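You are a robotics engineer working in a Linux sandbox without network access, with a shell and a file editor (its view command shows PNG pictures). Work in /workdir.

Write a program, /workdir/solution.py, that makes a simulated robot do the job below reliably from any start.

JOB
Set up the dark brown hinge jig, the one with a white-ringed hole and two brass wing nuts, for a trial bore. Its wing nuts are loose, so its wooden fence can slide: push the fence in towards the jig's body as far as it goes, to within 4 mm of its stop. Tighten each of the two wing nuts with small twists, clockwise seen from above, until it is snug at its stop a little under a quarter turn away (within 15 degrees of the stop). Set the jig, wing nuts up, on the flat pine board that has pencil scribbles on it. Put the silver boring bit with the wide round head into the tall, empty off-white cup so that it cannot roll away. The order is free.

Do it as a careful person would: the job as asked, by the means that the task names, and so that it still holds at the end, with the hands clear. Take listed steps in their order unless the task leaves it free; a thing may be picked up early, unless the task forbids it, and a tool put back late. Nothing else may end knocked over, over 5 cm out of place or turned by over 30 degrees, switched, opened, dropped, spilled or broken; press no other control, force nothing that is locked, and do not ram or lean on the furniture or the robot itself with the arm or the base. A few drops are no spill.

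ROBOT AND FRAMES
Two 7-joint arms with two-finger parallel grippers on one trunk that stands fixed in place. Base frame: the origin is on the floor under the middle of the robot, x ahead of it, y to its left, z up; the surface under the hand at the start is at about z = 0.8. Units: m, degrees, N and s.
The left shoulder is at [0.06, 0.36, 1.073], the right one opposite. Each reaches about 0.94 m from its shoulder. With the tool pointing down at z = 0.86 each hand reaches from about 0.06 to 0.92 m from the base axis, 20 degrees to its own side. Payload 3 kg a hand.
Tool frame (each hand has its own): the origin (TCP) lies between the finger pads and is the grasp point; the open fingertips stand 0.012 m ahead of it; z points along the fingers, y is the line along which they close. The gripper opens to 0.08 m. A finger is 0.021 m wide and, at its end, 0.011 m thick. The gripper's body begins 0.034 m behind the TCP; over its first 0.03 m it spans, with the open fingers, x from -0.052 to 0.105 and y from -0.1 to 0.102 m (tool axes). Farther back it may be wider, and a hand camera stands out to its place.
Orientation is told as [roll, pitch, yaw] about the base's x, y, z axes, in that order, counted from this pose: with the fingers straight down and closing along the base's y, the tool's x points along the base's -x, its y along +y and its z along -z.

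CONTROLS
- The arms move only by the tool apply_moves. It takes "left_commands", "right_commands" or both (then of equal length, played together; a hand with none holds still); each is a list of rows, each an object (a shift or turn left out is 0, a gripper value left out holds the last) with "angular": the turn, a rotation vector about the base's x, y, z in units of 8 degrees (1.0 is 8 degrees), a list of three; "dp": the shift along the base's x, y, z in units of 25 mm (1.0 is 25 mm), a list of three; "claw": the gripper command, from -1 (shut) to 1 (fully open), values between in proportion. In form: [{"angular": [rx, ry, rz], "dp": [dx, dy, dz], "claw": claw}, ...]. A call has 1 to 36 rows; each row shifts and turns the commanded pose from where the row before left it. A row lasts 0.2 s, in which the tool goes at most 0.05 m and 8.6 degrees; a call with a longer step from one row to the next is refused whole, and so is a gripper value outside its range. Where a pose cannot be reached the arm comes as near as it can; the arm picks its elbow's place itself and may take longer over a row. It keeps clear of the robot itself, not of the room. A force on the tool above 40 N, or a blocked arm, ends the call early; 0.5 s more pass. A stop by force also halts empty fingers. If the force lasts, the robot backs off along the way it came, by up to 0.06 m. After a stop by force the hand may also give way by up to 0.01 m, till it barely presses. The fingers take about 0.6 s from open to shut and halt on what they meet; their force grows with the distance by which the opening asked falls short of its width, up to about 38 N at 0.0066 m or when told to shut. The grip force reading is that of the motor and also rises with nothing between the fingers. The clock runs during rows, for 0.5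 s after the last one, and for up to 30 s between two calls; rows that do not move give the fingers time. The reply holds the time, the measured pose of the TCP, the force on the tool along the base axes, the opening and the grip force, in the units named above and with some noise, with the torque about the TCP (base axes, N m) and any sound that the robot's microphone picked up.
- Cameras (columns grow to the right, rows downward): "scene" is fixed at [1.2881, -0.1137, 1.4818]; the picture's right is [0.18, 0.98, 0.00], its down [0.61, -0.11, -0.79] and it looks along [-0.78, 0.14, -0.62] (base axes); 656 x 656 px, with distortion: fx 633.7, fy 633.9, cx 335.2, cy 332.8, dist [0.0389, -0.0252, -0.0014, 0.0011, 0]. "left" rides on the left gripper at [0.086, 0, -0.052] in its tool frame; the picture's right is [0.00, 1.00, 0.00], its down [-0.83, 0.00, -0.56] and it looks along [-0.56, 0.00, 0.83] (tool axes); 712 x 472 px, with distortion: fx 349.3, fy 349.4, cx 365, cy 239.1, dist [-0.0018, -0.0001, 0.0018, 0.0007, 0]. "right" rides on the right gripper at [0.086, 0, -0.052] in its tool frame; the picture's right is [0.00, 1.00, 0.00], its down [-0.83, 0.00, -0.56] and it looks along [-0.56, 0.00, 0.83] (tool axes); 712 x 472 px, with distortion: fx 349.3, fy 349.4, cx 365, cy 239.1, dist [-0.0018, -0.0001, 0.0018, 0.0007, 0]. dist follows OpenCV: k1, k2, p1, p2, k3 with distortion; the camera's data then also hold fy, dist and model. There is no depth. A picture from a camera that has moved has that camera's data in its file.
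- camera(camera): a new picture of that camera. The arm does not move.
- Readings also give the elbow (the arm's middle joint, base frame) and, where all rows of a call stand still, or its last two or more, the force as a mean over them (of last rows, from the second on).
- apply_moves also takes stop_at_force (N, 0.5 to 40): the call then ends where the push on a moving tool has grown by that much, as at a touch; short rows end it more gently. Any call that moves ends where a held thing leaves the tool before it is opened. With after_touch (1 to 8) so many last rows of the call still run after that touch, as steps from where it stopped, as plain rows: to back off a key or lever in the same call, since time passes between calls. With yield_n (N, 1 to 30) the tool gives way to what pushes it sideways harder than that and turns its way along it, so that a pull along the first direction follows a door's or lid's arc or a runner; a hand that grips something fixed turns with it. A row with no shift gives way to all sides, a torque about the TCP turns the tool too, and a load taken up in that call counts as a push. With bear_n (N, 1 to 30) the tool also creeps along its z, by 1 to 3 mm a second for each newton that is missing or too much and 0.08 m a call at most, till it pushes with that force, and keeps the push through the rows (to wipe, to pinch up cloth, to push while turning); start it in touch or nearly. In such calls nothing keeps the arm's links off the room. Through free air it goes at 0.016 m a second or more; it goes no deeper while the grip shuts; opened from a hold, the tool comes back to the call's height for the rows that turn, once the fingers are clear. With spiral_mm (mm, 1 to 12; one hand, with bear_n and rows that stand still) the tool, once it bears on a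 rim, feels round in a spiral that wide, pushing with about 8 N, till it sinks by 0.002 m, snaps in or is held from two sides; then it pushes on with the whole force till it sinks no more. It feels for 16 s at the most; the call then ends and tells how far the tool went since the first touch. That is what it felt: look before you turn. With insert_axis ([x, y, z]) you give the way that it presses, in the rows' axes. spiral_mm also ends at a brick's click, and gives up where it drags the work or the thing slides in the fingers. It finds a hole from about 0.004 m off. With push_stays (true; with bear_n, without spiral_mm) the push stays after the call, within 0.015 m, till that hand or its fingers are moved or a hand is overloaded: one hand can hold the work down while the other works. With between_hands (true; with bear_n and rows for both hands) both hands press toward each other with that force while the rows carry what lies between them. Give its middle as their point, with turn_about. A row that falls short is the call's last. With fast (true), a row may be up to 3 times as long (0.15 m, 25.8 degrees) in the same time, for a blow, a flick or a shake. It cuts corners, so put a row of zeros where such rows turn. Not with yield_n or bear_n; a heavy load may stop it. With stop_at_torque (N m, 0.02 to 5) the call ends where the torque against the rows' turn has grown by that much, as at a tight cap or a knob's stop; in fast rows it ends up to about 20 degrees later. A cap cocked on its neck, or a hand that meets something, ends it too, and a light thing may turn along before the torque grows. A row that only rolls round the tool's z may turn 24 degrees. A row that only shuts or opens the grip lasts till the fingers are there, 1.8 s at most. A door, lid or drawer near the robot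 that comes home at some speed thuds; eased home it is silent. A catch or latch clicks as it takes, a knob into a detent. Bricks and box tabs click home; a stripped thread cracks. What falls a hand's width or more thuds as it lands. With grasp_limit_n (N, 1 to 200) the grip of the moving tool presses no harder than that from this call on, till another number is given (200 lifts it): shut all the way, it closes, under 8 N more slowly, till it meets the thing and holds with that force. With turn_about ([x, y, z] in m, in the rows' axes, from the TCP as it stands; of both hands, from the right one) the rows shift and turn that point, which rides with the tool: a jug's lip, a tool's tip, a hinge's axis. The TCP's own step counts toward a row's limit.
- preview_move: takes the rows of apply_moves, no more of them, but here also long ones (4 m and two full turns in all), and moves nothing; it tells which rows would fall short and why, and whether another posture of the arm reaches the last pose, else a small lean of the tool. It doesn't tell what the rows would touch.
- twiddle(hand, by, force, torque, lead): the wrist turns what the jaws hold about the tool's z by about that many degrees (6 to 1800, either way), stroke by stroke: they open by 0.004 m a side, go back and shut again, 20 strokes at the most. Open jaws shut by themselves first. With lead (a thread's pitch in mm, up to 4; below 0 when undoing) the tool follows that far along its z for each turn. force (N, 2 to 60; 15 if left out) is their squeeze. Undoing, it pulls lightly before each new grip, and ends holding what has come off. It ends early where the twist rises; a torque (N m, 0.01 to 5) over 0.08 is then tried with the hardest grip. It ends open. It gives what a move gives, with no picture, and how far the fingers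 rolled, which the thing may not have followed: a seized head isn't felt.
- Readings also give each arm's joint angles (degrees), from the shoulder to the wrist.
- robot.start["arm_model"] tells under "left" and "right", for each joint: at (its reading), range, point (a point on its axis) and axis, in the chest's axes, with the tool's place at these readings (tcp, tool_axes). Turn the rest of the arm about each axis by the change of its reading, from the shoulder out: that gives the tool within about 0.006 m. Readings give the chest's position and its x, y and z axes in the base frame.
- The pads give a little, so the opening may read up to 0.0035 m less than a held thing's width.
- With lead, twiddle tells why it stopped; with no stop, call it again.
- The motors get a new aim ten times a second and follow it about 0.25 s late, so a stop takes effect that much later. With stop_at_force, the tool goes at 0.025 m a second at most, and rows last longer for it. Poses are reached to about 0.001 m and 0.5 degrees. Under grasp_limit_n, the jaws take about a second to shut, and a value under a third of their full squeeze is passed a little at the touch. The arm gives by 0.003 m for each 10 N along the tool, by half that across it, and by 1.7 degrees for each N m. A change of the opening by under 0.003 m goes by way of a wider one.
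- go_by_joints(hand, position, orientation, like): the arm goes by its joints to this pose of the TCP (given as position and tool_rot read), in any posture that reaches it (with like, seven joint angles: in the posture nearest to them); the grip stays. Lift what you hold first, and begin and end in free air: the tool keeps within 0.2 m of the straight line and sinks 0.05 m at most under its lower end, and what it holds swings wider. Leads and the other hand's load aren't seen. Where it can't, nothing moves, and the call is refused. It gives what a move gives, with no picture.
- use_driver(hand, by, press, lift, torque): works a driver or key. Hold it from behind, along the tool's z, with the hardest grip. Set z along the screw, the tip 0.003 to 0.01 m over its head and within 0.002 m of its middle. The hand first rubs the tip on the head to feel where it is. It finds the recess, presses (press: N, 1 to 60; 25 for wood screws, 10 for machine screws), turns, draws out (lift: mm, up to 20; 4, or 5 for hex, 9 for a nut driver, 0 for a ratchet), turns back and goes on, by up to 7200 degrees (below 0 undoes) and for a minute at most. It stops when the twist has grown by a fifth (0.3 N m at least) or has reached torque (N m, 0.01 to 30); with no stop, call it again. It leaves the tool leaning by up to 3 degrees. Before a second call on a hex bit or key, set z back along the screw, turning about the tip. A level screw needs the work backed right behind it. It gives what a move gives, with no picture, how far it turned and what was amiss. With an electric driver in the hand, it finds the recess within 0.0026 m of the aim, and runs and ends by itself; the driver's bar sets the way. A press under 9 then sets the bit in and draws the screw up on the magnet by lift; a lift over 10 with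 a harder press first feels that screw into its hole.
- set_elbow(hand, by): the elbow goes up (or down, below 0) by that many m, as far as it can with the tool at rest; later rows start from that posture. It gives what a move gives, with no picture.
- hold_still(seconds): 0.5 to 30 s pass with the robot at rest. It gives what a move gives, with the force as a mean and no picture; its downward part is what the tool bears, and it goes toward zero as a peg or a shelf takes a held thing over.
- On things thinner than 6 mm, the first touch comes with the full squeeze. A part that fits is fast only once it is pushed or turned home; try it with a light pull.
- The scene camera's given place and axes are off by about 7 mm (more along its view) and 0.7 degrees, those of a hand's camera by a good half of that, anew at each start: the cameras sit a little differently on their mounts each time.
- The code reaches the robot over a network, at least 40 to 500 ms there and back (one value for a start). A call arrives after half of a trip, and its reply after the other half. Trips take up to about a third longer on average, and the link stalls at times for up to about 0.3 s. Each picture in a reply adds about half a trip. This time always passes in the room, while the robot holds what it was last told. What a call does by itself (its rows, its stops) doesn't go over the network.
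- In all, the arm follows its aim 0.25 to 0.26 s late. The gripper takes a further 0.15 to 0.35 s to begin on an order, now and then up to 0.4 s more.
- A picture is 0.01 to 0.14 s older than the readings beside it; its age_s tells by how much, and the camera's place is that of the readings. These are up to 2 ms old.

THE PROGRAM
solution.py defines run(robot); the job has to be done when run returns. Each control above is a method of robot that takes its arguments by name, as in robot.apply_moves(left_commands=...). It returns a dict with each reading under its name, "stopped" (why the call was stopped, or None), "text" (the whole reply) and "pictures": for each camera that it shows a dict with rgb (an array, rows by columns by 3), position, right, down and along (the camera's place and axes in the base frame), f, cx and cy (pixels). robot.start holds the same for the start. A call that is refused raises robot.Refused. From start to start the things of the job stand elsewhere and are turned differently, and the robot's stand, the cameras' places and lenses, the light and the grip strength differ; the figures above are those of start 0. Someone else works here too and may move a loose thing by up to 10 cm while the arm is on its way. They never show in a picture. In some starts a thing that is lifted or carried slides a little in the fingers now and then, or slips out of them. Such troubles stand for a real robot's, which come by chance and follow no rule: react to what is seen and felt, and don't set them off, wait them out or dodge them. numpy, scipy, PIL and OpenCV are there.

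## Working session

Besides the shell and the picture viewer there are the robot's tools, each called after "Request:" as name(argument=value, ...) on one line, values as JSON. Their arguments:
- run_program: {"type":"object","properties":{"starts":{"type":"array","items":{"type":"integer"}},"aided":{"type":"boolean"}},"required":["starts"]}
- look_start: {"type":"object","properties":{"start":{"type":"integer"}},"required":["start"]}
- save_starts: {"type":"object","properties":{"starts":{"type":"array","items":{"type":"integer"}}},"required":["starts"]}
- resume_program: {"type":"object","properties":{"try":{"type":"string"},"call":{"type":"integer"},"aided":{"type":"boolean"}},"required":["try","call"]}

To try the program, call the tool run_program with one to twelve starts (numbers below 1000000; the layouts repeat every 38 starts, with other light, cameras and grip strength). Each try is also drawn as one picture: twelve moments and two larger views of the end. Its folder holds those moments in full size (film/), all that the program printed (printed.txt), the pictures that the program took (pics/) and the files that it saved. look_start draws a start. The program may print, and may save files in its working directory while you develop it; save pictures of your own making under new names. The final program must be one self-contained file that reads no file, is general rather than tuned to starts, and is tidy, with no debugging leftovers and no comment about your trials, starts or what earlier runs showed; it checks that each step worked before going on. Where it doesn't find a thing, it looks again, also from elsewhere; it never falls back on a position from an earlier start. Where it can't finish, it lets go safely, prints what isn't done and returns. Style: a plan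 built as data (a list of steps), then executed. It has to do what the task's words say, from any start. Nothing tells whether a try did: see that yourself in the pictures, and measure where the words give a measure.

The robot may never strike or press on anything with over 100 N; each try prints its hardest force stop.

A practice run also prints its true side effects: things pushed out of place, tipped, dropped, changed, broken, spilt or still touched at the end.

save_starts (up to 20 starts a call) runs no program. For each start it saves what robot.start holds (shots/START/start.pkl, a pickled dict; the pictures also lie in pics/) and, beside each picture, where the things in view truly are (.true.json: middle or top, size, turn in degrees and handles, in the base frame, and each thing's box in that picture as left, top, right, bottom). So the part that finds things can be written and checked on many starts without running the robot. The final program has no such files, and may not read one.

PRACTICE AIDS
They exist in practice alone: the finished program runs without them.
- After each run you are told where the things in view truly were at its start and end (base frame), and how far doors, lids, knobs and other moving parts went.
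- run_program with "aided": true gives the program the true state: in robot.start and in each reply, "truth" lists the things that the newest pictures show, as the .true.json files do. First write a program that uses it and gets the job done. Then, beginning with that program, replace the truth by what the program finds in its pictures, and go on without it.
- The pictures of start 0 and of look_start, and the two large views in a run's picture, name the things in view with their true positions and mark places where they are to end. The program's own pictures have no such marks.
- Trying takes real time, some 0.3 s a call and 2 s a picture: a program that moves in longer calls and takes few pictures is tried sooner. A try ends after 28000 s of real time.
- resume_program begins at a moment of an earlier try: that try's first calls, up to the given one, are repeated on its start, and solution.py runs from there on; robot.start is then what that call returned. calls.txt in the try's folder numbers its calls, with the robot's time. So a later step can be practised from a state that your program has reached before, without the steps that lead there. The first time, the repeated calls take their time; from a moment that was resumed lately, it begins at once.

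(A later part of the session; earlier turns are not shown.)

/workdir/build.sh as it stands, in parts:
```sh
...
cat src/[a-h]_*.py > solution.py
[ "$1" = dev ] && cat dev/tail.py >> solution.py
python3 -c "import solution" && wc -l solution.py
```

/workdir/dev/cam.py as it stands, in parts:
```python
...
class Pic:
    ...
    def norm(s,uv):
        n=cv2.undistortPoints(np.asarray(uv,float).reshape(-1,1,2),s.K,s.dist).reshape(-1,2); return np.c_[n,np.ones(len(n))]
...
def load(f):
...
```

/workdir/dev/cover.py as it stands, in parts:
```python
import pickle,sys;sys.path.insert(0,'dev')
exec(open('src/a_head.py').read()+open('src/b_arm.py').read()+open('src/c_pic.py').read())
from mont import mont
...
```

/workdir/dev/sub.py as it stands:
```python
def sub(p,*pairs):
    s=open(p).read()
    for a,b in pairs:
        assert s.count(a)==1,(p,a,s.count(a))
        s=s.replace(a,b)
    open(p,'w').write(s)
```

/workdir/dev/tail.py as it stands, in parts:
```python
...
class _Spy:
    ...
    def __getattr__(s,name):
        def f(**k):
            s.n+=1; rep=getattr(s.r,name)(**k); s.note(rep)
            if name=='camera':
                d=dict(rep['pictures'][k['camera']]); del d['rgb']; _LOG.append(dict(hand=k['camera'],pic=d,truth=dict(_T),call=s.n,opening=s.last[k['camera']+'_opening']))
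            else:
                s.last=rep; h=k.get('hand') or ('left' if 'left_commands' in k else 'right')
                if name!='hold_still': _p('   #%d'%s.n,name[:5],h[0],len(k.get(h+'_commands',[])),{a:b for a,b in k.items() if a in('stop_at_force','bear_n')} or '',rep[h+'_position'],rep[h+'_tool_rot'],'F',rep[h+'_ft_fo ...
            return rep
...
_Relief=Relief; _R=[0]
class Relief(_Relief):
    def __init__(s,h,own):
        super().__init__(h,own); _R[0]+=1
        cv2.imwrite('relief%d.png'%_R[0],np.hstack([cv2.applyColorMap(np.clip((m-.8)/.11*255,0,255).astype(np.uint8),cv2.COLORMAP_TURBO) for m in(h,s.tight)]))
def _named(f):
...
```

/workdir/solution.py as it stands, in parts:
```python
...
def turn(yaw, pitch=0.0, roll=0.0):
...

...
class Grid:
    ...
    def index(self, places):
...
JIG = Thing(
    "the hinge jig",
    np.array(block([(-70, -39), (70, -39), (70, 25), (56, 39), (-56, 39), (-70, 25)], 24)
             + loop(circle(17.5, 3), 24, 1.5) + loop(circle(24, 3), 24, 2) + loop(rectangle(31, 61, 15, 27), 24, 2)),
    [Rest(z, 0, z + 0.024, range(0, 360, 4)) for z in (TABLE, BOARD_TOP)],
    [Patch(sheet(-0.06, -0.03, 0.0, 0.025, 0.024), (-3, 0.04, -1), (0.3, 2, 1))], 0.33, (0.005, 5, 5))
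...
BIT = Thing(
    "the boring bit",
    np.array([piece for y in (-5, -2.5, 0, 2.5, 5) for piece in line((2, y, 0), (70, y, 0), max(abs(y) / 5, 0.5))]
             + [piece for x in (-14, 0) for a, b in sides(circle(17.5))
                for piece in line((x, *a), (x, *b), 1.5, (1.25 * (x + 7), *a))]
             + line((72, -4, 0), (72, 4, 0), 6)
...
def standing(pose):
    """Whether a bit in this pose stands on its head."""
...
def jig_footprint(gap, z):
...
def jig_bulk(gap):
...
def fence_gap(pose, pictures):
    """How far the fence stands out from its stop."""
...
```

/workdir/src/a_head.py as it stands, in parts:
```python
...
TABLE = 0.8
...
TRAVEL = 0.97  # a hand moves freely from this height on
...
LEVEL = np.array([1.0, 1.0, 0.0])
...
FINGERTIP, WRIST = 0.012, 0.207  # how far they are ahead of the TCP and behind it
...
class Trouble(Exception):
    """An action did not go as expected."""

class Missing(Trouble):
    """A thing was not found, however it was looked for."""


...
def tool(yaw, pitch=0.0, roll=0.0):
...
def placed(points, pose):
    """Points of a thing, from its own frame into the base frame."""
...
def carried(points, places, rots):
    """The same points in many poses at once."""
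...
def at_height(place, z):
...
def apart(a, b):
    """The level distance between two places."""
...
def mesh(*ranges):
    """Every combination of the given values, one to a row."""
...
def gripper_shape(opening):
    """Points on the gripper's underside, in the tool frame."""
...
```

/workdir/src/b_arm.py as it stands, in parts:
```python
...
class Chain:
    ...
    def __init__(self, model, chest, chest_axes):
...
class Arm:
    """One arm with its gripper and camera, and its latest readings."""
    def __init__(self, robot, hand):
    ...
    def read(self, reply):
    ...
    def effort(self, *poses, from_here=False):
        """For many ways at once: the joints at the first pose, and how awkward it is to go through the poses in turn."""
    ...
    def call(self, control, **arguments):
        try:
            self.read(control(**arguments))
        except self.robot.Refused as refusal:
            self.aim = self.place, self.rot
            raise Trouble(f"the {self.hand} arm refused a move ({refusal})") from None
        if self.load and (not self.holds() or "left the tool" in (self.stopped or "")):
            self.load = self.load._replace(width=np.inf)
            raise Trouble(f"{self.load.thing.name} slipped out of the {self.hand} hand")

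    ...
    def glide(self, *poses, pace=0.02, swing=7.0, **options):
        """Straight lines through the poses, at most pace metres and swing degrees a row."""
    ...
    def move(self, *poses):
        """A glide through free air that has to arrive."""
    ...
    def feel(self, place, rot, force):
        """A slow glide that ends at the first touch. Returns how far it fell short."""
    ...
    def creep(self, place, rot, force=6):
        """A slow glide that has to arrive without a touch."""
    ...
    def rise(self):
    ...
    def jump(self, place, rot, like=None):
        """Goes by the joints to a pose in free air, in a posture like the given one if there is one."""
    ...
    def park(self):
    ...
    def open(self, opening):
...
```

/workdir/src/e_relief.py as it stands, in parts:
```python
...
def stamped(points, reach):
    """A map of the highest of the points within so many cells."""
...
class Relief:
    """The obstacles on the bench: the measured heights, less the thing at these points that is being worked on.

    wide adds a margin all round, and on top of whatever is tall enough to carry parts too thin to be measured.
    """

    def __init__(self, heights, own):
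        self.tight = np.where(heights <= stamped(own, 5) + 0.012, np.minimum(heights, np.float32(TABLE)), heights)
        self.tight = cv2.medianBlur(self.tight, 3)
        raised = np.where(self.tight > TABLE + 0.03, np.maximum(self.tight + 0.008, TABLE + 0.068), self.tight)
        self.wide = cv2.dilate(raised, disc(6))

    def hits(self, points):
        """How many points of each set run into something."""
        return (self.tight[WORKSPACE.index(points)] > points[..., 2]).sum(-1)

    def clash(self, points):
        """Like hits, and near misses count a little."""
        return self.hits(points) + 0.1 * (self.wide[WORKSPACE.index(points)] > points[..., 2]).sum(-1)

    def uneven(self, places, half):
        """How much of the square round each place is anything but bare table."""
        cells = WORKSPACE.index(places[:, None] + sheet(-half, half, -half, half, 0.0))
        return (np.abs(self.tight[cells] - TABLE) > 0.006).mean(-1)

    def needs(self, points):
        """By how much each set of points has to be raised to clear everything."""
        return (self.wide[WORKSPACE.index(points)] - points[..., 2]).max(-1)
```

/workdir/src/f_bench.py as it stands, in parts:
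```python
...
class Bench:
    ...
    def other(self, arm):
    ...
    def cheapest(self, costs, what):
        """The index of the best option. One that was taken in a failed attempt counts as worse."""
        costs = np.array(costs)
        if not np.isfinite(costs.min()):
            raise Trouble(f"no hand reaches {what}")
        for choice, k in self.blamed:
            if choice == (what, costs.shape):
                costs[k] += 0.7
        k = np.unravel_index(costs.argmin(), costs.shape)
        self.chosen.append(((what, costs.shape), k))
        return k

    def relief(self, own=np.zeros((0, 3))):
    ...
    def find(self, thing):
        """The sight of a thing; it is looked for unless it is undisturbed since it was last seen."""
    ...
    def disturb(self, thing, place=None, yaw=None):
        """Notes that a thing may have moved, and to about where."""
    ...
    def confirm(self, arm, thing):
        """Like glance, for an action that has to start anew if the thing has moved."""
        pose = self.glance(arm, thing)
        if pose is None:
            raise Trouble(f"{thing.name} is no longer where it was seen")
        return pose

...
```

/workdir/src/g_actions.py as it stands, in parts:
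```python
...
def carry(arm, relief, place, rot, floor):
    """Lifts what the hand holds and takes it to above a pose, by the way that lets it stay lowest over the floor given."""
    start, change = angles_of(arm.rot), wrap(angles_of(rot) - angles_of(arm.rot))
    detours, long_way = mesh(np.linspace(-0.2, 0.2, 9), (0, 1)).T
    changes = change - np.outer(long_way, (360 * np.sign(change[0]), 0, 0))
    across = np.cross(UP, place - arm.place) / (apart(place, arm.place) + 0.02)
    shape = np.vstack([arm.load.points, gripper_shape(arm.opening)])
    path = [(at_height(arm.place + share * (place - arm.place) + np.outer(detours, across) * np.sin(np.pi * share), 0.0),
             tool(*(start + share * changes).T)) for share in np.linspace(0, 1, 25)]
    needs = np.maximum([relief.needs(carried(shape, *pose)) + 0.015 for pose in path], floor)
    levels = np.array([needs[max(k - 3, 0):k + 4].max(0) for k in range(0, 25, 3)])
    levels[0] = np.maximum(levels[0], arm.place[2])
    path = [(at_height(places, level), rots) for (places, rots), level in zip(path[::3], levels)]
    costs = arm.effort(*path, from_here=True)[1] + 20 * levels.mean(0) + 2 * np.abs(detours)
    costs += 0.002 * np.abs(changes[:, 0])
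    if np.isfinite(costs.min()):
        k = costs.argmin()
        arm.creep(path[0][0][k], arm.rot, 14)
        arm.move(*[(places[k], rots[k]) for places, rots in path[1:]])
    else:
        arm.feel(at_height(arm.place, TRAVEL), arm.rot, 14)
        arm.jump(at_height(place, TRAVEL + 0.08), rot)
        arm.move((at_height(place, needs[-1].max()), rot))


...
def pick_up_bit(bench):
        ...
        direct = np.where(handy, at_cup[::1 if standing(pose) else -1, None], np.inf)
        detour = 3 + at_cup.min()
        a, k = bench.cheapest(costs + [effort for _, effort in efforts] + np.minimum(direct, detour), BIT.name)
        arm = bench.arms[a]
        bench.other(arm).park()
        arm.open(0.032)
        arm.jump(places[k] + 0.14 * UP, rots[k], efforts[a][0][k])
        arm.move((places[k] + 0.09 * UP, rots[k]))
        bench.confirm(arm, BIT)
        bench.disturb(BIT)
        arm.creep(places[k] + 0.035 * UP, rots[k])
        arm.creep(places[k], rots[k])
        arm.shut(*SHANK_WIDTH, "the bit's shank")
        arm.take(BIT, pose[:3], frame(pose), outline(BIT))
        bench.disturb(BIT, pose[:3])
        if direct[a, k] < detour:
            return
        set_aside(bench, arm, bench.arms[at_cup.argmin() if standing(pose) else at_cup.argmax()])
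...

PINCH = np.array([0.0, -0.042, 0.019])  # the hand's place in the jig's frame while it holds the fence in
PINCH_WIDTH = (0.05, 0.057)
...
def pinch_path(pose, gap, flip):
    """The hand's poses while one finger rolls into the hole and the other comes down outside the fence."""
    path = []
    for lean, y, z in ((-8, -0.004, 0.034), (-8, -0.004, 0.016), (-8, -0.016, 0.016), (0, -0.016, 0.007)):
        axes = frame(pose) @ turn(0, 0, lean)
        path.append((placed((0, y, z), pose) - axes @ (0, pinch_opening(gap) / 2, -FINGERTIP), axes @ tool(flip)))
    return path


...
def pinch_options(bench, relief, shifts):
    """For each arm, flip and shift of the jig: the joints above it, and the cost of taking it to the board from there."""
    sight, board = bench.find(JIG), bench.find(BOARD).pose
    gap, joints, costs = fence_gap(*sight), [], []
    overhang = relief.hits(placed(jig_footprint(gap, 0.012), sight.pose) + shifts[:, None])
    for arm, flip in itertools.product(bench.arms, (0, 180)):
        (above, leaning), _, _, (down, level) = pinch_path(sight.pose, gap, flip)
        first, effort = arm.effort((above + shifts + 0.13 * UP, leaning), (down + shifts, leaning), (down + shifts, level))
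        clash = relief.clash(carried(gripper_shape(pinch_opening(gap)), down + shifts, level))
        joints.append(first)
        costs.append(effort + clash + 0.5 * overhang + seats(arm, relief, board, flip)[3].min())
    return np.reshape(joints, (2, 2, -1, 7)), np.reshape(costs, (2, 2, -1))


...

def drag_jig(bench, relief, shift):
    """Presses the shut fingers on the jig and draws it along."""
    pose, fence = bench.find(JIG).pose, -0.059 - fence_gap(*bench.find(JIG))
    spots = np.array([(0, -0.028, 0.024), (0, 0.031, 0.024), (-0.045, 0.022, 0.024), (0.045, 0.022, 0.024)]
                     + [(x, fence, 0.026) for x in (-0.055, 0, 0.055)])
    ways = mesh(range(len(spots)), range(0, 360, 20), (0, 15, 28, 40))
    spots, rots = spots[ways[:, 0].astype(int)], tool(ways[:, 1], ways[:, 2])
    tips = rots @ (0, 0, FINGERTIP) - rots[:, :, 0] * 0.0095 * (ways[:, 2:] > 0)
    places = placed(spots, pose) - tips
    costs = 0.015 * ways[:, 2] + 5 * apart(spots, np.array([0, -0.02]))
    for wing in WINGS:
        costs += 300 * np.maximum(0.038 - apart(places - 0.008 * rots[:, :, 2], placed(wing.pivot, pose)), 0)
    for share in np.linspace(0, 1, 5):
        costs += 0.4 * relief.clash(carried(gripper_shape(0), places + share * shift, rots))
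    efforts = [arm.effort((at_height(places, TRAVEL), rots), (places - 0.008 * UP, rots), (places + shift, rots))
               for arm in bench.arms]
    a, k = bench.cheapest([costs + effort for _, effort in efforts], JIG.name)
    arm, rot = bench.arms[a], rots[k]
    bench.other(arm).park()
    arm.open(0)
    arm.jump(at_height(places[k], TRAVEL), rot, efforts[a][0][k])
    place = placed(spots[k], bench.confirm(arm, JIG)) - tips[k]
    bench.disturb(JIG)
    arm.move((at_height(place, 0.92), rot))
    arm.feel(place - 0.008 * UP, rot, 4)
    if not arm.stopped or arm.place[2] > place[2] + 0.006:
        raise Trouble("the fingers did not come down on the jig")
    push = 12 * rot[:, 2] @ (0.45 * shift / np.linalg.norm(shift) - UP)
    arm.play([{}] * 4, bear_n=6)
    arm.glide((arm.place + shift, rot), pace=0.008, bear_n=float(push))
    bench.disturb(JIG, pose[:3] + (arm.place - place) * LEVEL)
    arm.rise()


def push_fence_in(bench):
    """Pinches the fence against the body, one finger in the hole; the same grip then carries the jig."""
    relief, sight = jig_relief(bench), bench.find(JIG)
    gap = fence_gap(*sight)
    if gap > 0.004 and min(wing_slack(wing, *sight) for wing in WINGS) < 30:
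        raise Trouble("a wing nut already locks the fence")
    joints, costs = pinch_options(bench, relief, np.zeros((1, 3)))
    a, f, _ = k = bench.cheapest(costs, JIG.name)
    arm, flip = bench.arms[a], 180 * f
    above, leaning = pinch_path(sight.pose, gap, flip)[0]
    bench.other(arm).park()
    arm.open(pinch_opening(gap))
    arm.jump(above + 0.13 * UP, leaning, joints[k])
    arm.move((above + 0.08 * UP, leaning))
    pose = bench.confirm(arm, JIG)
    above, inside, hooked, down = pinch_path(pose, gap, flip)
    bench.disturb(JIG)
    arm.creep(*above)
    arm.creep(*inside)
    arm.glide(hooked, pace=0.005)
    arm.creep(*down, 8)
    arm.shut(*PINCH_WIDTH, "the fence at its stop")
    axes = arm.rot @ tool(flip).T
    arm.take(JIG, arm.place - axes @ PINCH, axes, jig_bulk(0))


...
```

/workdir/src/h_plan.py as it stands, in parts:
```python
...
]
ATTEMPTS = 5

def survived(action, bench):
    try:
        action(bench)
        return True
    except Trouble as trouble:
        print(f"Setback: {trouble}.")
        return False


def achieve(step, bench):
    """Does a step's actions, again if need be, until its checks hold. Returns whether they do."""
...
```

Request:
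run_program(starts=[94], aided=true)

```text
start 94: the program ran to its end; ended at 201 s after 134 calls; force stops 0; side effects: none; picture: runs/026_start94/film.png
truly, at the start (base frame, m): jig fence middle [0.672, -0.14, 0.813], slid to 0.02 (shut 0.0, open 0.02); jig right wing cam middle [0.688, -0.214, 0.833], turned to 80.0 degrees (shut 0.0, open 80.0); jig left wing cam middle [0.748, -0.134, 0.833], turned to 80.0 degrees (shut 0.0, open 80.0); hinge boring jig middle [0.733, -0.186, 0.812], turned -127.0 degrees; pencil-marked pine board middle [0.379, -0.139, 0.809], turned -76.0 degrees; hinge cup bit middle [0.521, -0.292, 0.818], turned -175.0 degrees; mixing cup middle [0.392, 0.286, 0.845], turned 106.0 degrees; copper nail middle [0.665, 0.14, 0.846], slid to 0.0 (shut -0.012, open 0.02); steel nail middle [0.665, 0.01, 0.846], slid to 0.0 (shut -0.012, open 0.02); pine block with nails middle [0.665, 0.07, 0.819], turned -90.0 degrees; sander switch middle [0.805, 0.109, 0.857], slid to 0.0 (shut 0.0, open 0.016); pine scrap middle [0.66, 0.3, 0.809], turned -120.0 degrees; battery pack middle [0.84, 0.183, 0.866], turned -90.0 degrees; cordless palm sander middle [0.84, 0.117, 0.855], turned -90.0 degrees
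truly, at the end (base frame, m): jig fence middle [0.648, -0.123, 0.813], slid to 0.0186 (shut 0.0, open 0.02); jig right wing cam middle [0.629, -0.196, 0.833], turned to 80.0 degrees (shut 0.0, open 80.0); jig left wing cam middle [0.718, -0.15, 0.833], turned to 80.0 degrees (shut 0.0, open 80.0); hinge boring jig middle [0.682, -0.19, 0.812], turned -153.0 degrees; pencil-marked pine board middle [0.379, -0.139, 0.809], turned -76.0 degrees; hinge cup bit middle [0.521, -0.292, 0.818], turned -175.0 degrees; mixing cup middle [0.392, 0.286, 0.845], turned 106.0 degrees; left long clamp sliding jaw middle [0.804, -0.366, 0.853], slid to 0.8765 (shut 0.068, open 1.0); left long clamp clutch tab middle [0.789, -0.383, 0.853], turned to -0.0 degrees (shut 0.0, open 9.0); left long clamp screw handle middle [0.751, -0.418, 0.852], turned to 0.0 degrees (shut -3888.0, open 216.0); steel nail middle [0.665, 0.01, 0.846], slid to 0.0 (shut -0.012, open 0.02); left long clamp swivel pad middle [0.858, -0.424, 0.852], slid to 0.0 (shut -0.027, open 0.002); pine block with nails middle [0.665, 0.07, 0.819], turned -90.0 degrees; corner block middle [0.934, -0.434, 0.838], turned -90.0 degrees; sander switch middle [0.805, 0.109, 0.857], slid to 0.0 (shut 0.0, open 0.016); copper nail middle [0.665, 0.14, 0.846], slid to -0.0 (shut -0.012, open 0.02)
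truly, parts that move: jig fence slides from 0 (shut) to 20 (open) mm: 20 at the start, 18.6 to 20 on the way, 18.6 at the end; jig right wing cam turns from 0 (shut) to 80 (open) degrees: 80 at the start, 80 to 80 on the way, 80 at the end; jig left wing cam turns from 0 (shut) to 80 (open) degrees: 80 at the start, 80 to 80 on the way, 80 at the end; copper nail slides from -12 (shut) to 20 (open) mm: 0 at the start, 0 to 0 on the way, -0 at the end; steel nail slides from -12 (shut) to 20 (open) mm: 0 at the start, 0 to 0 on the way, 0 at the end; sander switch slides from 0 (shut) to 16 (open) mm: 0 at the start, 0 to 0 on the way, 0 at the end; left long clamp sliding jaw slides from 68 (shut) to 1000 (open) mm: 876.5 at the start, 876.5 to 876.5 on the way, 876.5 at the end; left long clamp clutch tab turns from 0 (shut) to 9 (open) degrees: -0 at the start, -0 to -0 on the way, -0 at the end
depth of tip 0 16.000000000000128 True
0 0 short 2.0 [0.6, 1.6, 0.5] 0.0 shift [ -7. -18.] moved [ -5. -14.] -6.0 
depth of tip 0 16.30000000000009 True
1 0 short 2.0 [1.6, -1.3, 0.3] 0.0 shift [-29.  30.] moved [-23.  26.] 11.0 
depth of tip 15 12.770626270247803 True
2 15 short 2.0 [2.2, -0.4, -0.6] 0.0 shift [-26.   1.] moved [-15.   2.] -5.0 
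depth of tip 28 10.200907451904413 True
3 28 short 0.3 [-1.6, 1.6, 3.5] 0.0 shift [ 27. -24.] moved [ 25. -19.] -1.0 
4 0 short 0.8 [0.8, 1.9, 0.9] 0.0 shift [-17. -10.] moved [-7. -8.] -6.0 
5 0 short 2.0 [-0.4, -1.1, 1.4] 0.0 shift [-16.  12.] moved [-12.   8.] -4.0 
6 15 short 0.4 [-1.7, -1.6, 0.5] 0.0 shift [18.  7.] moved [11.  4.] 6.0 
7 28 short 1.2 [-2.8, -0.1, 3.7] 0.0 shift [19.  2.] moved [12.  1.] 0.0 
8 0 short 0.6 [0.8, -1.8, 1.4] 0.0 shift [-2.  6.] moved [-1.  1.] 0.0 
9 0 short 0.8 [1.3, 0.9, 0.3] 0.0 shift [-14.  -3.] moved [-4. -2.] -3.0 
10 15 short 0.7 [-0.9, -0.9, 2.2] 0.0 shift [7. 6.] moved [1. 1.] 2.0 
11 28 short 2.0 [2.4, 0.0, 1.9] 0.0 shift [-12.   1.] moved [-3.  1.] 0.0 
12 0 short 1.1 [0.7, -1.6, -0.2] 0.0 shift [7. 8.] moved [3. 2.] 1.0 
13 0 short 2.3 [-1.0, 2.4, 1.1] 0.0 shift [  3. -18.] moved [ 2. -9.] 0.0 
14 15 short 0.8 [0.5, -3.0, 1.4] 0.0 shift [ 4. 25.] moved [ 6. 14.] 7.0 
15 28 short 1.8 [4.2, 0.2, 3.0] 0.0 shift [-45.  -1.] moved [-36.  -3.] -21.0 
16 0 short 1.4 [-0.5, 1.0, -0.8] 0.0 shift [  5. -19.] moved [  4. -11.] 1.0 
17 0 short 1.9 [-3.2, 0.8, 1.8] 0.0 shift [ 35. -11.] moved [25. -9.] 2.0 
18 15 short 1.6 [1.8, -1.7, -0.1] 0.0 shift [-17.  19.] moved [-13.  16.] 1.0 
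19 28 short 0.7 [-0.7, -2.7, 1.3] 0.0 shift [21. 15.] moved [15. 10.] 6.0 
20 0 short 1.7 [2.5, 0.4, -0.6] 0.0 shift [-28.   2.] moved [-20.   1.] -11.0 
21 0 short 1.2 [1.9, -1.3, -0.9] 0.0 shift [-17.   4.] moved [-9.  1.] -3.0 
22 15 short 0.9 [-0.8, 0.0, -0.3] 0.0 shift [ 5. -3.] moved [0. 0.] 0.0 
23 28 short 1.0 [0.4, 3.1, 3.8] 0.0 shift [-11. -25.] moved [ -7. -17.] -3.0
```

```bash
cd /workdir && grep -n "choose the hinge\|see the hinge\|TROUBLE\|ACTION" runs/021_start95/full.txt | cut -c1-120 | sed -n 5,45p; python3 -c "
import cv2,numpy as np
ims=[cv2.imread(f'runs/021_start95/relief{i}.png') for i in (3,9,13)]+[cv2.imread(f'runs/021_start94/relief{i}.png') for i in (4,7)]
cv2.imwrite('/tmp/a.png',np.vstack(ims))"
```

```text
70:268 ACTION lower_bit_into_cup
89:344  see the hinge jig 0.74 [0.769, 0.05, 0.8, 215.981, 0.0, 0.0] gap 0.0200 wings [81.0, 80.0] true [0.02, 80.0, 80.
90:344 ACTION slide_jig_clear
96:399  choose the hinge jig [0] of (169,) 0.30 first 0.30
97:399 ACTION push_fence_in
98:399  choose the hinge jig [0, 1, 0] of (2, 2, 1) 0.30 first 7.09
110:464 ACTION set_jig_on_board
113:470 TROUBLE the hinge jig slipped out of the left hand
119:491  see the hinge jig 0.73 [0.76, 0.062, 0.8, 215.907, 0.0, 0.0] gap 0.0000 wings [82.0, 81.0] true [0.0, 80.0, 80.
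120:491 ACTION slide_jig_clear
121:491  choose the hinge jig [113] of (169,) 1.05 first 0.65
122:491  choose the hinge jig [0, 8] of (2, 504) 0.07 first 2.60
135:561  see the hinge jig 0.73 [0.752, 0.043, 0.8, 215.292, 0.0, 0.0] gap 0.0000 wings [81.0, 80.0] true [0.0, 80.0, 80
136:561  choose the hinge jig [0] of (169,) 0.17 first 0.17
137:561 ACTION push_fence_in
138:561  choose the hinge jig [0, 0, 0] of (2, 2, 1) 0.17 first 0.17
148:607 ACTION set_jig_on_board
154:614 TROUBLE the hinge jig slipped out of the left hand
162:644  see the hinge jig 0.74 [0.674, -0.008, 0.8, 227.421, 0.0, 0.0] gap 0.0000 wings [80.0, 80.0] true [0.0, 80.0, 8
166:667  see the hinge jig 0.75 [0.674, -0.008, 0.8, 227.454, 0.0, 0.0] gap 0.0000 wings [80.0, 79.0] true [0.0, 80.0, 8
167:667 ACTION slide_jig_clear
168:667  choose the hinge jig [121] of (169,) 1.45 first 2.35
169:667  choose the hinge jig [1, 36] of (2, 504) 0.07 first 0.18
182:723  see the hinge jig 0.72 [0.662, -0.054, 0.8, 228.249, 0.0, 0.0] gap 0.0000 wings [79.0, 80.0] true [0.0, 80.0, 8
183:723  choose the hinge jig [134] of (169,) 1.05 first 0.35
184:723  choose the hinge jig [1, 12] of (2, 504) 0.08 first 0.19
195:780  see the hinge jig 0.71 [0.662, -0.055, 0.8, 228.356, 0.0, 0.0] gap 0.0000 wings [80.0, 80.0] true [0.0002, 80.0
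196:780  choose the hinge jig [141] of (169,) 1.16 first 1.65
197:780  choose the hinge jig [1, 40] of (2, 504) 0.06 first 0.19
208:828  see the hinge jig 0.71 [0.664, -0.056, 0.8, 228.532, 0.0, 0.0] gap 0.0000 wings [80.0, 80.0] true [0.0002, 80.0
209:828  choose the hinge jig [92] of (169,) 1.15 first 0.65
210:828  choose the hinge jig [1, 44] of (2, 504) 0.11 first 0.19
219:861 ACTION push_fence_in
223:875  see the hinge jig 0.70 [0.649, -0.059, 0.8, 228.928, 0.0, 0.0] gap 0.0000 wings [80.0, 80.0] true [0.0002, 80.0
224:875  choose the hinge jig [0, 0, 0] of (2, 2, 1) 6.15 first 6.15
236:921 ACTION set_jig_on_board
253:966  see the hinge jig 0.75 [0.445, -0.051, 0.819, 261.845, 0.0, 0.0] gap 0.0000 wings [79.0, 80.0] true [-0.0, 80.0
254:966 ACTION tighten
276:1034  see the hinge jig 0.76 [0.438, -0.05, 0.819, 252.688, 0.0, 0.0] gap 0.0000 wings [8.0, 80.0] true [0.0, 7.6, 8
277:1034 ACTION tighten
298:1103  see the hinge jig 0.75 [0.44, -0.051, 0.819, 250.849, 0.0, 0.0] gap 0.0000 wings [8.0, 0.0] true [0.0, 7.6, 0.
```

View /tmp/a.png

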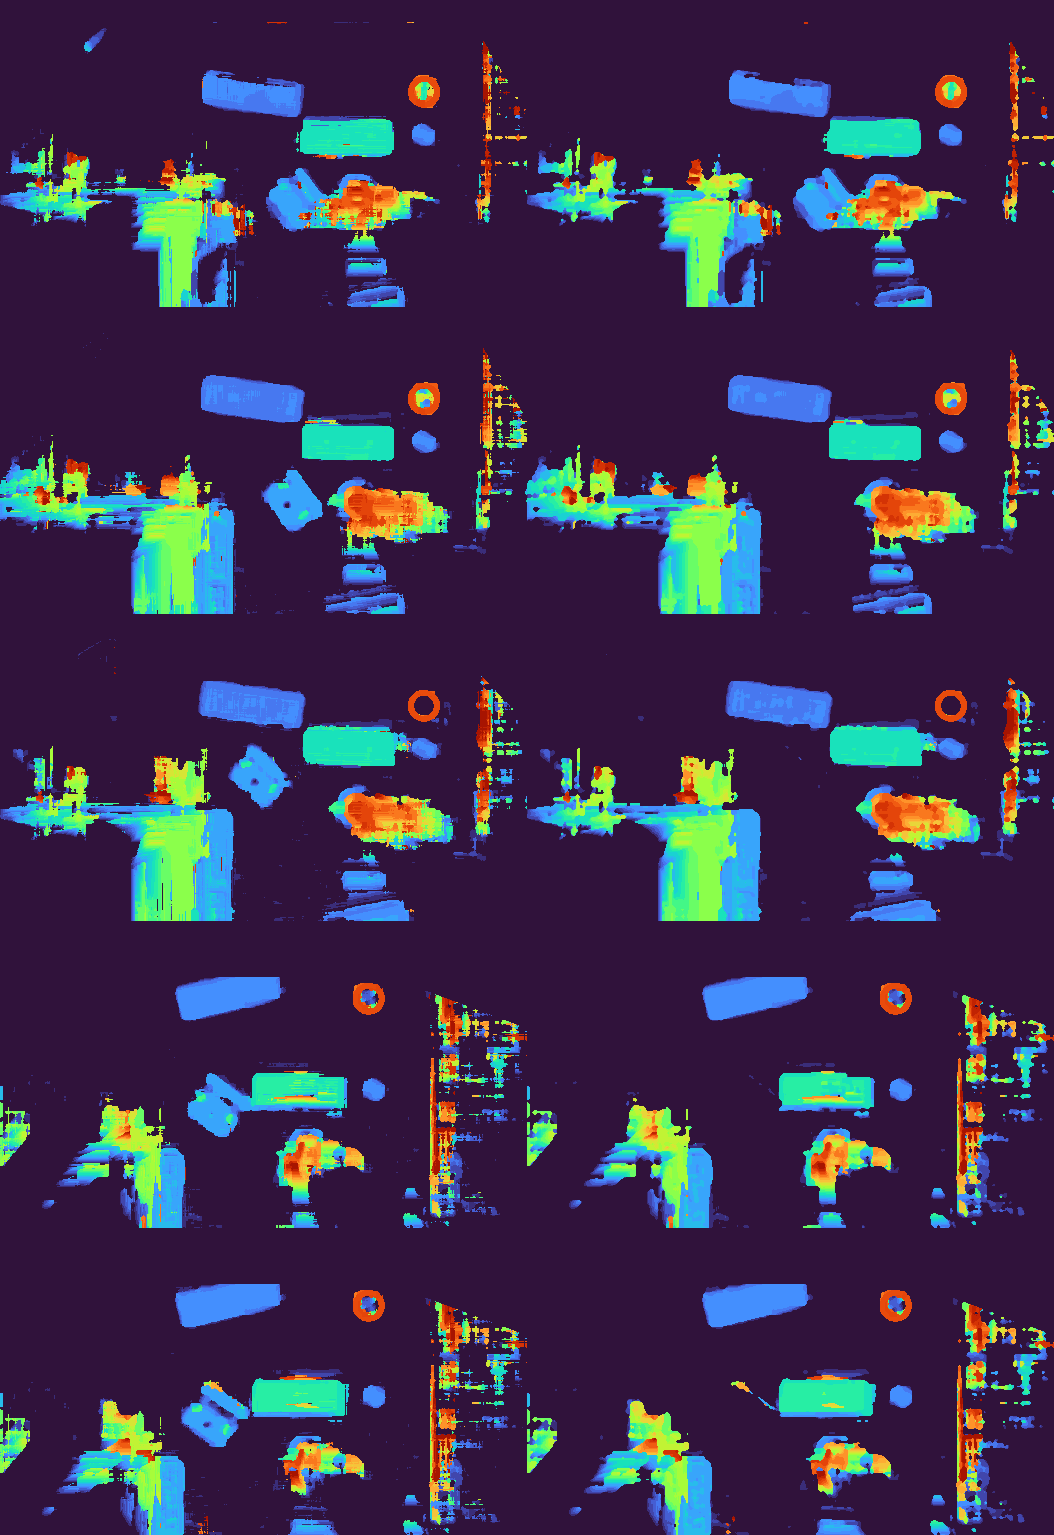

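```bash
cd /workdir && ls runs/021_start94/relief* | wc -l; python3 -c "
import cv2,numpy as np,glob
n=len(glob.glob('runs/021_start94/relief*'))
a=cv2.imread(f'runs/021_start94/relief{n}.png')
b=np.hstack([cv2.resize(cv2.imread(f'shots/{s}/pics/000_scene.png'),(527,527)) for s in (28,35)])
cv2.imwrite('/tmp/a.png',np.vstack([a,b]))"
```

```text
13
```

View /tmp/a.png

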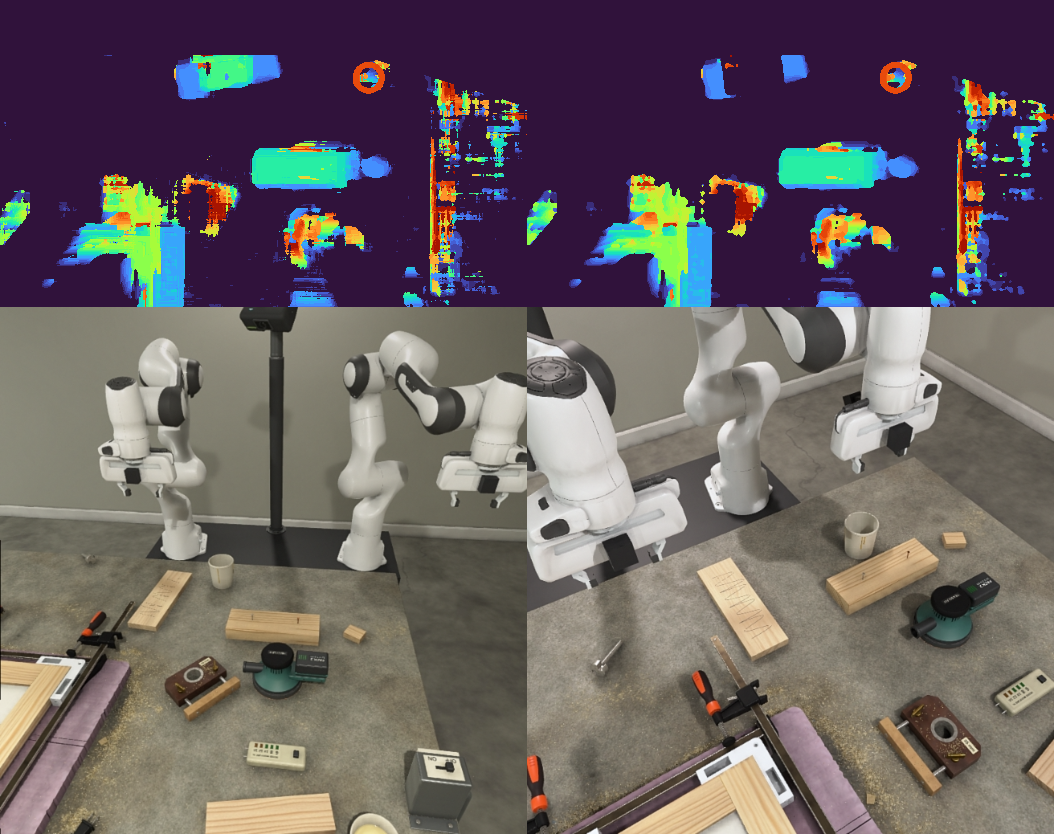

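```bash
cd /workdir && python3 - <<'EOF'
import sys,re; sys.path.insert(0,'/tmp')
from sub import sub
s=open('src/g_actions.py').read()
a=s.index('def drag_jig('); b=s.index('def push_fence_in(')
s=s[:a]+'''def drag_jig(bench, relief, shift):
    """Hooks the shut fingers into the jig's hole and draws it along."""
    sight = bench.find(JIG)
    yaws, leans = mesh(range(0, 360, 15), (0, 10, 20, 28, 35)).T
    rots, shift = tool(yaws, leans), shift * (1 + 0.006 / np.linalg.norm(shift))
    offsets = rots[:, :, 2] * (0.011 - 0.00015 * leans - FINGERTIP)[:, None]
    places, backs = placed(HOLE, sight.pose) + offsets, -0.04 * rots[:, :, 2]
    jig = Relief(stamped(placed(jig_bulk(fence_gap(*sight)), sight.pose), 2))
    costs = 0.015 * leans + 0.3 * jig.hits(carried(gripper_shape(0)[16:], places, rots))
    for share in np.linspace(0, 1, 5):
        costs += 0.4 * relief.clash(carried(gripper_shape(0), places + share * shift, rots))
    aboves = at_height(places + backs, TRAVEL)
    efforts = [arm.effort((aboves, rots), (places, rots), (places + shift, rots)) for arm in bench.arms]
    a, k = bench.cheapest([costs + effort for _, effort in efforts], JIG.name)
    arm, rot = bench.arms[a], rots[k]
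    bench.other(arm).park()
    arm.open(0)
    arm.jump(aboves[k], rot, efforts[a][0][k])
    pose = bench.confirm(arm, JIG)
    place = placed(HOLE, pose) + offsets[k]
    bench.disturb(JIG)
    arm.move((at_height(place + backs[k], 0.92), rot))
    arm.creep(place + backs[k], rot)
    arm.creep(place, rot)
    arm.feel(place + shift, rot, 12)
    bench.disturb(JIG, pose[:3] + (arm.place - place) * LEVEL)
    arm.glide((arm.place + backs[k], rot), pace=0.008)
    arm.rise()


'''+s[b:]
open('src/g_actions.py','w').write(s)
sub('src/g_actions.py',
('''PINCH = np.array(''','''HOLE = np.array([0.0, 0.003, 0.024])
PINCH = np.array('''),
('''(-8, -0.016, 0.016), (0, -0.016, 0.007))''','''(-8, -0.015, 0.016), (0, -0.019, 0.007))'''),
('''    """The hand's poses while one finger rolls into the hole and the other comes down outside the fence."""''',
 '''    """The hand's poses while one finger hooks into the hole and the other then comes down outside the fence."""'''),
('''    overhang = relief.hits(placed(jig_footprint(gap, 0.012), sight.pose) + shifts[:, None])
''','''    footprints = placed(jig_footprint(gap, 0.012), sight.pose) + shifts[:, None]
    hemmed_in = 0.5 * relief.hits(footprints) + 20 * np.maximum(relief.needs(footprints) - 0.01, 0)
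'''),
('''effort + clash + 0.5 * overhang + seats''','''effort + clash + hemmed_in + seats'''),
('''        arm.move(*[(places[k], rots[k]) for places, rots in path[1:]])
    else:
        arm.feel(at_height(arm.place, TRAVEL), arm.rot, 14)
        arm.jump(at_height(place, TRAVEL + 0.08), rot)
        arm.move((at_height(place, needs[-1].max()), rot))
''','''        arm.glide(*[(places[k], rots[k]) for places, rots in path[1:]], stop_at_force=10)
        if not arm.stopped and apart(arm.place, place) < 0.008:
            return
    arm.feel(at_height(arm.place, TRAVEL), arm.rot, 14)
    arm.jump(at_height(place, TRAVEL + 0.08), rot)
    arm.creep(at_height(place, needs[-1].max()), rot)
'''),
('''    """Lifts what the hand holds and takes it to above a pose, by the way that lets it stay lowest over the floor given."""
''','''    """Lifts what the hand holds and takes it to above a pose, no lower than floor.

    It goes by the way that lets it stay lowest, or high over everything if that way is out of reach or blocked.
    """
'''),
('''        bench.confirm(arm, BIT)
''','''        if not standing(pose):
            bench.confirm(arm, BIT)
'''),
)
sub('src/e_relief.py',
('''    def __init__(self, heights, own):
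        self.tight = np.where(heights <= stamped(own, 5) + 0.012, np.minimum(heights, np.float32(TABLE)), heights)
        self.tight = cv2.medianBlur(self.tight, 3)
''','''    def __init__(self, heights, own=np.zeros((0, 3))):
        self.tight = np.where(heights <= stamped(own, 5) + 0.012, np.minimum(heights, np.float32(TABLE)), heights)
        self.tight = cv2.medianBlur(self.tight, 3)
        _, peaks = cv2.connectedComponents(np.uint8(self.tight > TABLE + 0.03))
        self.tight[~np.isin(peaks, peaks[stamped(own, 9) == 0])] = TABLE
'''),
('''    wide adds a margin''','''    A peak that lies wholly on that thing's rim is taken for a part of it.
    wide adds a margin'''))
sub('src/a_head.py',
('''class Missing(Trouble):''','''class Mishap(Trouble):
    """A thing slipped or was moved, through no fault of the way that was chosen."""


class Missing(Trouble):'''))
sub('src/b_arm.py',('''raise Trouble(f"{self.load.thing.name} slipped''','''raise Mishap(f"{self.load.thing.name} slipped'''))
sub('src/f_bench.py',('''raise Trouble(f"{thing.name} is no longer where''','''raise Mishap(f"{thing.name} is no longer where'''),
('costs[k] += 0.7','costs[k] += 0.4'))
sub('src/h_plan.py',('''            print(f"Setback: {trouble}.")
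            survived(free_hands, bench)
''','''            print(f"Setback: {trouble}.")
            if isinstance(trouble, Mishap):
                bench.chosen = []
            survived(free_hands, bench)
'''),('ATTEMPTS = 5','ATTEMPTS = 6'))
sub('dev/tail.py',("    def __init__(s,h,own):\n        super().__init__(h,own); _R[0]+=1\n","    def __init__(s,h,own=None):\n        if own is None: return super().__init__(h)\n        super().__init__(h,own); _R[0]+=1\n"),
("(rep.get('stopped') or '')[:70])","(rep.get('stopped') or '')[:70],[k for k in rep if 'reach' in k or 'short' in k] or '')"))
EOF
./build.sh dev && cat > dev/t14.py <<'EOF'
# hook options at the true jig poses of the far layouts, on a bare table
import sys,json,glob,pickle; sys.path.insert(0,'.')
import numpy as np, solution as S
from solution import *
class R: pass
for s in (0,2,3,7,9,10,13,14,15,16,17,20,27,29,31,33,35,37):
    r=R(); r.start=pickle.load(open(f'shots/{s}/start.pkl','rb'))
    T={}
    for f in glob.glob(f'shots/{s}/pics/*.true.json'):
        d=json.load(open(f))
        for t in (d if isinstance(d,list) else d.get('things',d.get('truth',[]))): T[t['name']]=t
    t=T['hinge boring jig']; pose=np.r_[t['centre'][:2],TABLE,t['yaw'],0,0]
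    arms=[Arm(r,h) for h in('left','right')]
    out=[]
    for extra in (0,.04):
        pose[0]+=extra
        yaws, leans = mesh(range(0, 360, 15), (0, 10, 20, 28, 35)).T
        rots=tool(yaws,leans); offsets = rots[:, :, 2] * (0.011 - 0.00015 * leans - FINGERTIP)[:, None]
        places, backs = placed(HOLE, pose) + offsets, -0.04 * rots[:, :, 2]
        jig = S._Relief(stamped(placed(jig_bulk(.02), pose), 2)); hits=jig.hits(carried(gripper_shape(0)[16:], places, rots))
        e=np.array([a.effort((at_height(places+backs,TRAVEL),rots),(places,rots))[1] for a in arms])
        c=e+0.015*leans+.3*hits; a,k=np.unravel_index(c.argmin(),c.shape)
        out.append('arm %d yaw %3d lean %2d hits %d cost %.2f'%(a,yaws[k],leans[k],hits[k],c[a,k]))
    print(s,t['centre'][:2],t['yaw'],' | '.join(out))
EOF
python3 dev/t14.py
```

```text
1490 solution.py
0 [0.855, 0.053] 174.0 arm 0 yaw 195 lean 28 hits 0 cost 0.67 | arm 0 yaw 180 lean 35 hits 7 cost 3.17
2 [0.887, 0.1] -175.0 arm 0 yaw 195 lean 28 hits 1 cost 1.13 | arm 0 yaw   0 lean  0 hits 0 cost inf
3 [0.849, 0.044] 112.0 arm 0 yaw 165 lean 20 hits 0 cost 0.49 | arm 0 yaw 165 lean 35 hits 0 cost 0.74
7 [0.925, 0.05] -87.0 arm 0 yaw   0 lean  0 hits 0 cost inf | arm 0 yaw   0 lean  0 hits 0 cost inf
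9 [0.837, -0.012] -10.0 arm 0 yaw 150 lean 28 hits 0 cost 0.64 | arm 0 yaw 150 lean 35 hits 4 cost 2.41
10 [0.905, 0.257] 16.0 arm 0 yaw 180 lean 20 hits 0 cost 0.51 | arm 0 yaw 165 lean 35 hits 2 cost 1.60
13 [0.915, 0.25] -130.0 arm 0 yaw 165 lean 20 hits 0 cost 0.89 | arm 0 yaw   0 lean  0 hits 0 cost inf
14 [0.855, 0.098] 165.0 arm 0 yaw 180 lean 20 hits 0 cost 0.50 | arm 0 yaw 180 lean 28 hits 1 cost 1.01
15 [0.898, 0.131] -163.0 arm 0 yaw 195 lean 28 hits 4 cost 2.05 | arm 0 yaw   0 lean  0 hits 0 cost inf
16 [0.868, 0.048] -82.0 arm 0 yaw 180 lean 28 hits 0 cost 0.66 | arm 0 yaw   0 lean  0 hits 0 cost inf
17 [0.927, 0.268] -153.0 arm 0 yaw 165 lean 28 hits 5 cost 2.28 | arm 0 yaw   0 lean  0 hits 0 cost inf
20 [0.913, -0.23] 2.0 arm 1 yaw 165 lean 28 hits 0 cost 0.66 | arm 0 yaw   0 lean  0 hits 0 cost inf
27 [0.867, 0.299] 172.0 arm 0 yaw 225 lean 10 hits 0 cost 0.32 | arm 0 yaw 195 lean 20 hits 0 cost 0.49
29 [0.892, 0.047] -62.0 arm 0 yaw 180 lean 35 hits 4 cost 2.33 | arm 0 yaw   0 lean  0 hits 0 cost inf
31 [0.852, 0.079] -176.0 arm 0 yaw 210 lean 28 hits 0 cost 0.65 | arm 0 yaw 180 lean 28 hits 4 cost 2.17
33 [0.915, 0.233] 175.0 arm 0 yaw 195 lean 28 hits 0 cost 0.65 | arm 0 yaw   0 lean  0 hits 0 cost inf
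35 [0.93, 0.323] 0.0 arm 0 yaw 165 lean 28 hits 1 cost 1.38 | arm 0 yaw   0 lean  0 hits 0 cost inf
37 [0.844, 0.181] 59.0 arm 0 yaw 225 lean 10 hits 0 cost 0.34 | arm 0 yaw 165 lean 20 hits 0 cost 0.51
```

```bash
cd /workdir && cat src/[a-h]_*.py > solution.py; cat >> solution.py <<'EOF'

def run(robot):
    arm=Arm(robot,'right'); T={}
    class Spy:
        Refused=robot.Refused
        def __getattr__(s,n):
            def f(**k):
                r=getattr(robot,n)(**k); s.last=r
                for t in r.get('truth') or []: T[t['name']]=t
                return r
            return f
    spy=arm.robot=Spy()
    for t in robot.start['truth']: T[t['name']]=t
    def jig():
        t=T['hinge boring jig']; return np.r_[t['centre'][:2],TABLE,t['yaw'],0,0]
    arm.open(0)
    for lean,off in ((28,0),(20,0),(35,0),(28,15),(28,-15),(28,30),(35,66)):
        pose=jig(); rot=tool(pose[3]-24-off,lean)
        hole=placed(HOLE,pose); z=rot[:,2]
        arm.jump(at_height(hole-.06*z,.97),rot); arm.move((hole-.06*z,rot))
        arm.feel(hole+.006*z,rot,3); d=1000*((arm.place+FINGERTIP*z-hole)@z); st=bool(arm.stopped)
        arm.move((hole-.06*z,rot)); spy.camera(camera='right')
        print('lean',lean,'off',off,'depth of tip %.1f'%d,st,'jig moved',np.round((jig()-pose)[:4],3),[T[n].get('now') for n in('jig fence','jig left wing cam','jig right wing cam')])
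    for lean,off in ((28,0),(35,20),(20,-35)):
        pose=jig(); rot=tool(pose[3]-90+off,lean); z=rot[:,2]
        spot=placed((0,-.054,.025),pose); p=spot+(0.011-0.00015*lean-FINGERTIP)*z
        arm.jump(at_height(spot-.06*z,.97),rot); arm.move((spot-.06*z,rot))
        short=arm.feel(p,rot,4); st=bool(arm.stopped)
        shift=turn(pose[3]-90+off)@(.04,0,0); arm.feel(p+shift,rot,12); r=spy.last
        arm.move((arm.place-.05*z,rot)); spy.camera(camera='right')
        print('gap lean',lean,off,'short %.1f'%(1000*short),st,r['right_ft_force'],r['stopped'],np.round(shift,3),'jig moved',np.round((jig()-pose)[:4],3),[T[n].get('now') for n in('jig fence','jig left wing cam','jig right wing cam')])
EOF
```

```text
(no output)
```

Request:
run_program(starts=[94], aided=true)

```text
start 94: the program ran to its end; ended at 111 s after 63 calls; force stops 0; side effects: none; picture: runs/027_start94/film.png
truly, at the start (base frame, m): jig fence middle [0.672, -0.14, 0.813], slid to 0.02 (shut 0.0, open 0.02); jig right wing cam middle [0.688, -0.214, 0.833], turned to 80.0 degrees (shut 0.0, open 80.0); jig left wing cam middle [0.748, -0.134, 0.833], turned to 80.0 degrees (shut 0.0, open 80.0); hinge boring jig middle [0.733, -0.186, 0.812], turned -127.0 degrees; pencil-marked pine board middle [0.379, -0.139, 0.809], turned -76.0 degrees; hinge cup bit middle [0.521, -0.292, 0.818], turned -175.0 degrees; mixing cup middle [0.392, 0.286, 0.845], turned 106.0 degrees; copper nail middle [0.665, 0.14, 0.846], slid to 0.0 (shut -0.012, open 0.02); steel nail middle [0.665, 0.01, 0.846], slid to 0.0 (shut -0.012, open 0.02); pine block with nails middle [0.665, 0.07, 0.819], turned -90.0 degrees; sander switch middle [0.805, 0.109, 0.857], slid to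 0.0 (shut 0.0, open 0.016); pine scrap middle [0.66, 0.3, 0.809], turned -120.0 degrees; battery pack middle [0.84, 0.183, 0.866], turned -90.0 degrees; cordless palm sander middle [0.84, 0.117, 0.855], turned -90.0 degrees
truly, at the end (base frame, m): jig fence middle [0.637, -0.071, 0.813], slid to 0.02 (shut 0.0, open 0.02); jig right wing cam middle [0.589, -0.129, 0.833], turned to 79.4 degrees (shut 0.0, open 80.0); jig left wing cam middle [0.689, -0.127, 0.833], turned to 80.0 degrees (shut 0.0, open 80.0); hinge boring jig middle [0.639, -0.147, 0.812], turned -179.0 degrees; pencil-marked pine board middle [0.379, -0.139, 0.809], turned -76.0 degrees; hinge cup bit middle [0.521, -0.292, 0.818], turned -175.0 degrees; mixing cup middle [0.392, 0.286, 0.845], turned 106.0 degrees; steel nail middle [0.667, 0.017, 0.846], slid to 0.0 (shut -0.012, open 0.02); pine block with nails middle [0.666, 0.077, 0.819], turned -89.0 degrees; copper nail middle [0.664, 0.147, 0.846], slid to -0.0 (shut -0.012, open 0.02); sander switch middle [0.805, 0.109, 0.857], slid to 0.0 (shut 0.0, open 0.016); cordless palm sander middle [0.84, 0.117, 0.855], turned -90.0 degrees; sander pad middle [0.84, 0.1, 0.808], turned to 0.0 degrees (shut 0.0, open 360.0); battery pack middle [0.84, 0.183, 0.866], turned -90.0 degrees; left long clamp sliding jaw middle [0.804, -0.366, 0.853], slid to 0.8765 (shut 0.068, open 1.0); left long clamp clutch tab middle [0.789, -0.383, 0.853], turned to -0.0 degrees (shut 0.0, open 9.0)
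truly, parts that move: jig fence slides from 0 (shut) to 20 (open) mm: 20 at the start, 18.9 to 20 on the way, 20 at the end; jig right wing cam turns from 0 (shut) to 80 (open) degrees: 80 at the start, 79.4 to 80 on the way, 79.4 at the end; jig left wing cam turns from 0 (shut) to 80 (open) degrees: 80 at the start, 80 to 80 on the way, 80 at the end; copper nail slides from -12 (shut) to 20 (open) mm: 0 at the start, 0 to 0 on the way, -0 at the end; steel nail slides from -12 (shut) to 20 (open) mm: 0 at the start, 0 to 0 on the way, 0 at the end; sander switch slides from 0 (shut) to 16 (open) mm: 0 at the start, 0 to 0 on the way, 0 at the end; left long clamp sliding jaw slides from 68 (shut) to 1000 (open) mm: 876.5 at the start, 876.5 to 876.5 on the way, 876.5 at the end; left long clamp clutch tab turns from 0 (shut) to 9 (open) degrees: -0 at the start, -0 to -0 on the way, -0 at the end
lean 28 off 0 depth of tip 9.4 True jig moved [0.001 0.    0.    0.   ] [0.02, 80.0, 80.0]
lean 20 off 0 depth of tip 11.9 True jig moved [0. 0. 0. 0.] [0.02, 80.0, 80.0]
lean 35 off 0 depth of tip 0.8 True jig moved [-0.001  0.     0.     0.   ] [0.02, 80.0, 80.0]
lean 28 off 15 depth of tip 9.2 True jig moved [0. 0. 0. 0.] [0.02, 80.0, 79.9]
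lean 28 off -15 depth of tip 10.3 True jig moved [-0.001 -0.001  0.     0.   ] [0.02, 80.0, 80.0]
lean 28 off 30 depth of tip 7.7 True jig moved [0. 0. 0. 0.] [0.02, 80.0, 80.0]
lean 35 off 66 depth of tip 3.2 True jig moved [0.001 0.    0.    0.   ] [0.02, 80.0, 79.4]
gap lean 28 0 short 1.2 False [2.4, -2.5, 2.9] None [-0.032  0.024  0.   ] jig moved [-0.039  0.014  0.    -9.   ] [0.02, 80.0, 79.4]
gap lean 35 20 short 13.5 True [-1.4, -0.5, 3.6] stopped in row 5 (right hand): the force on the tool changed by as much as was asked; the commanded pose now lies on the row's line, as far along as the tool got [-0.036  0.018  0.   ] jig moved [-0.02  0.    0.   -9.  ] [0.019, 80.0, 79.4]
gap lean 20 -35 short 1.1 True [0.8, -3.9, 2.7] None [-0.    0.04  0.  ] jig moved [-3.5e-02  2.6e-02  0.0e+00 -3.4e+01] [0.02, 80.0, 79.4]
```

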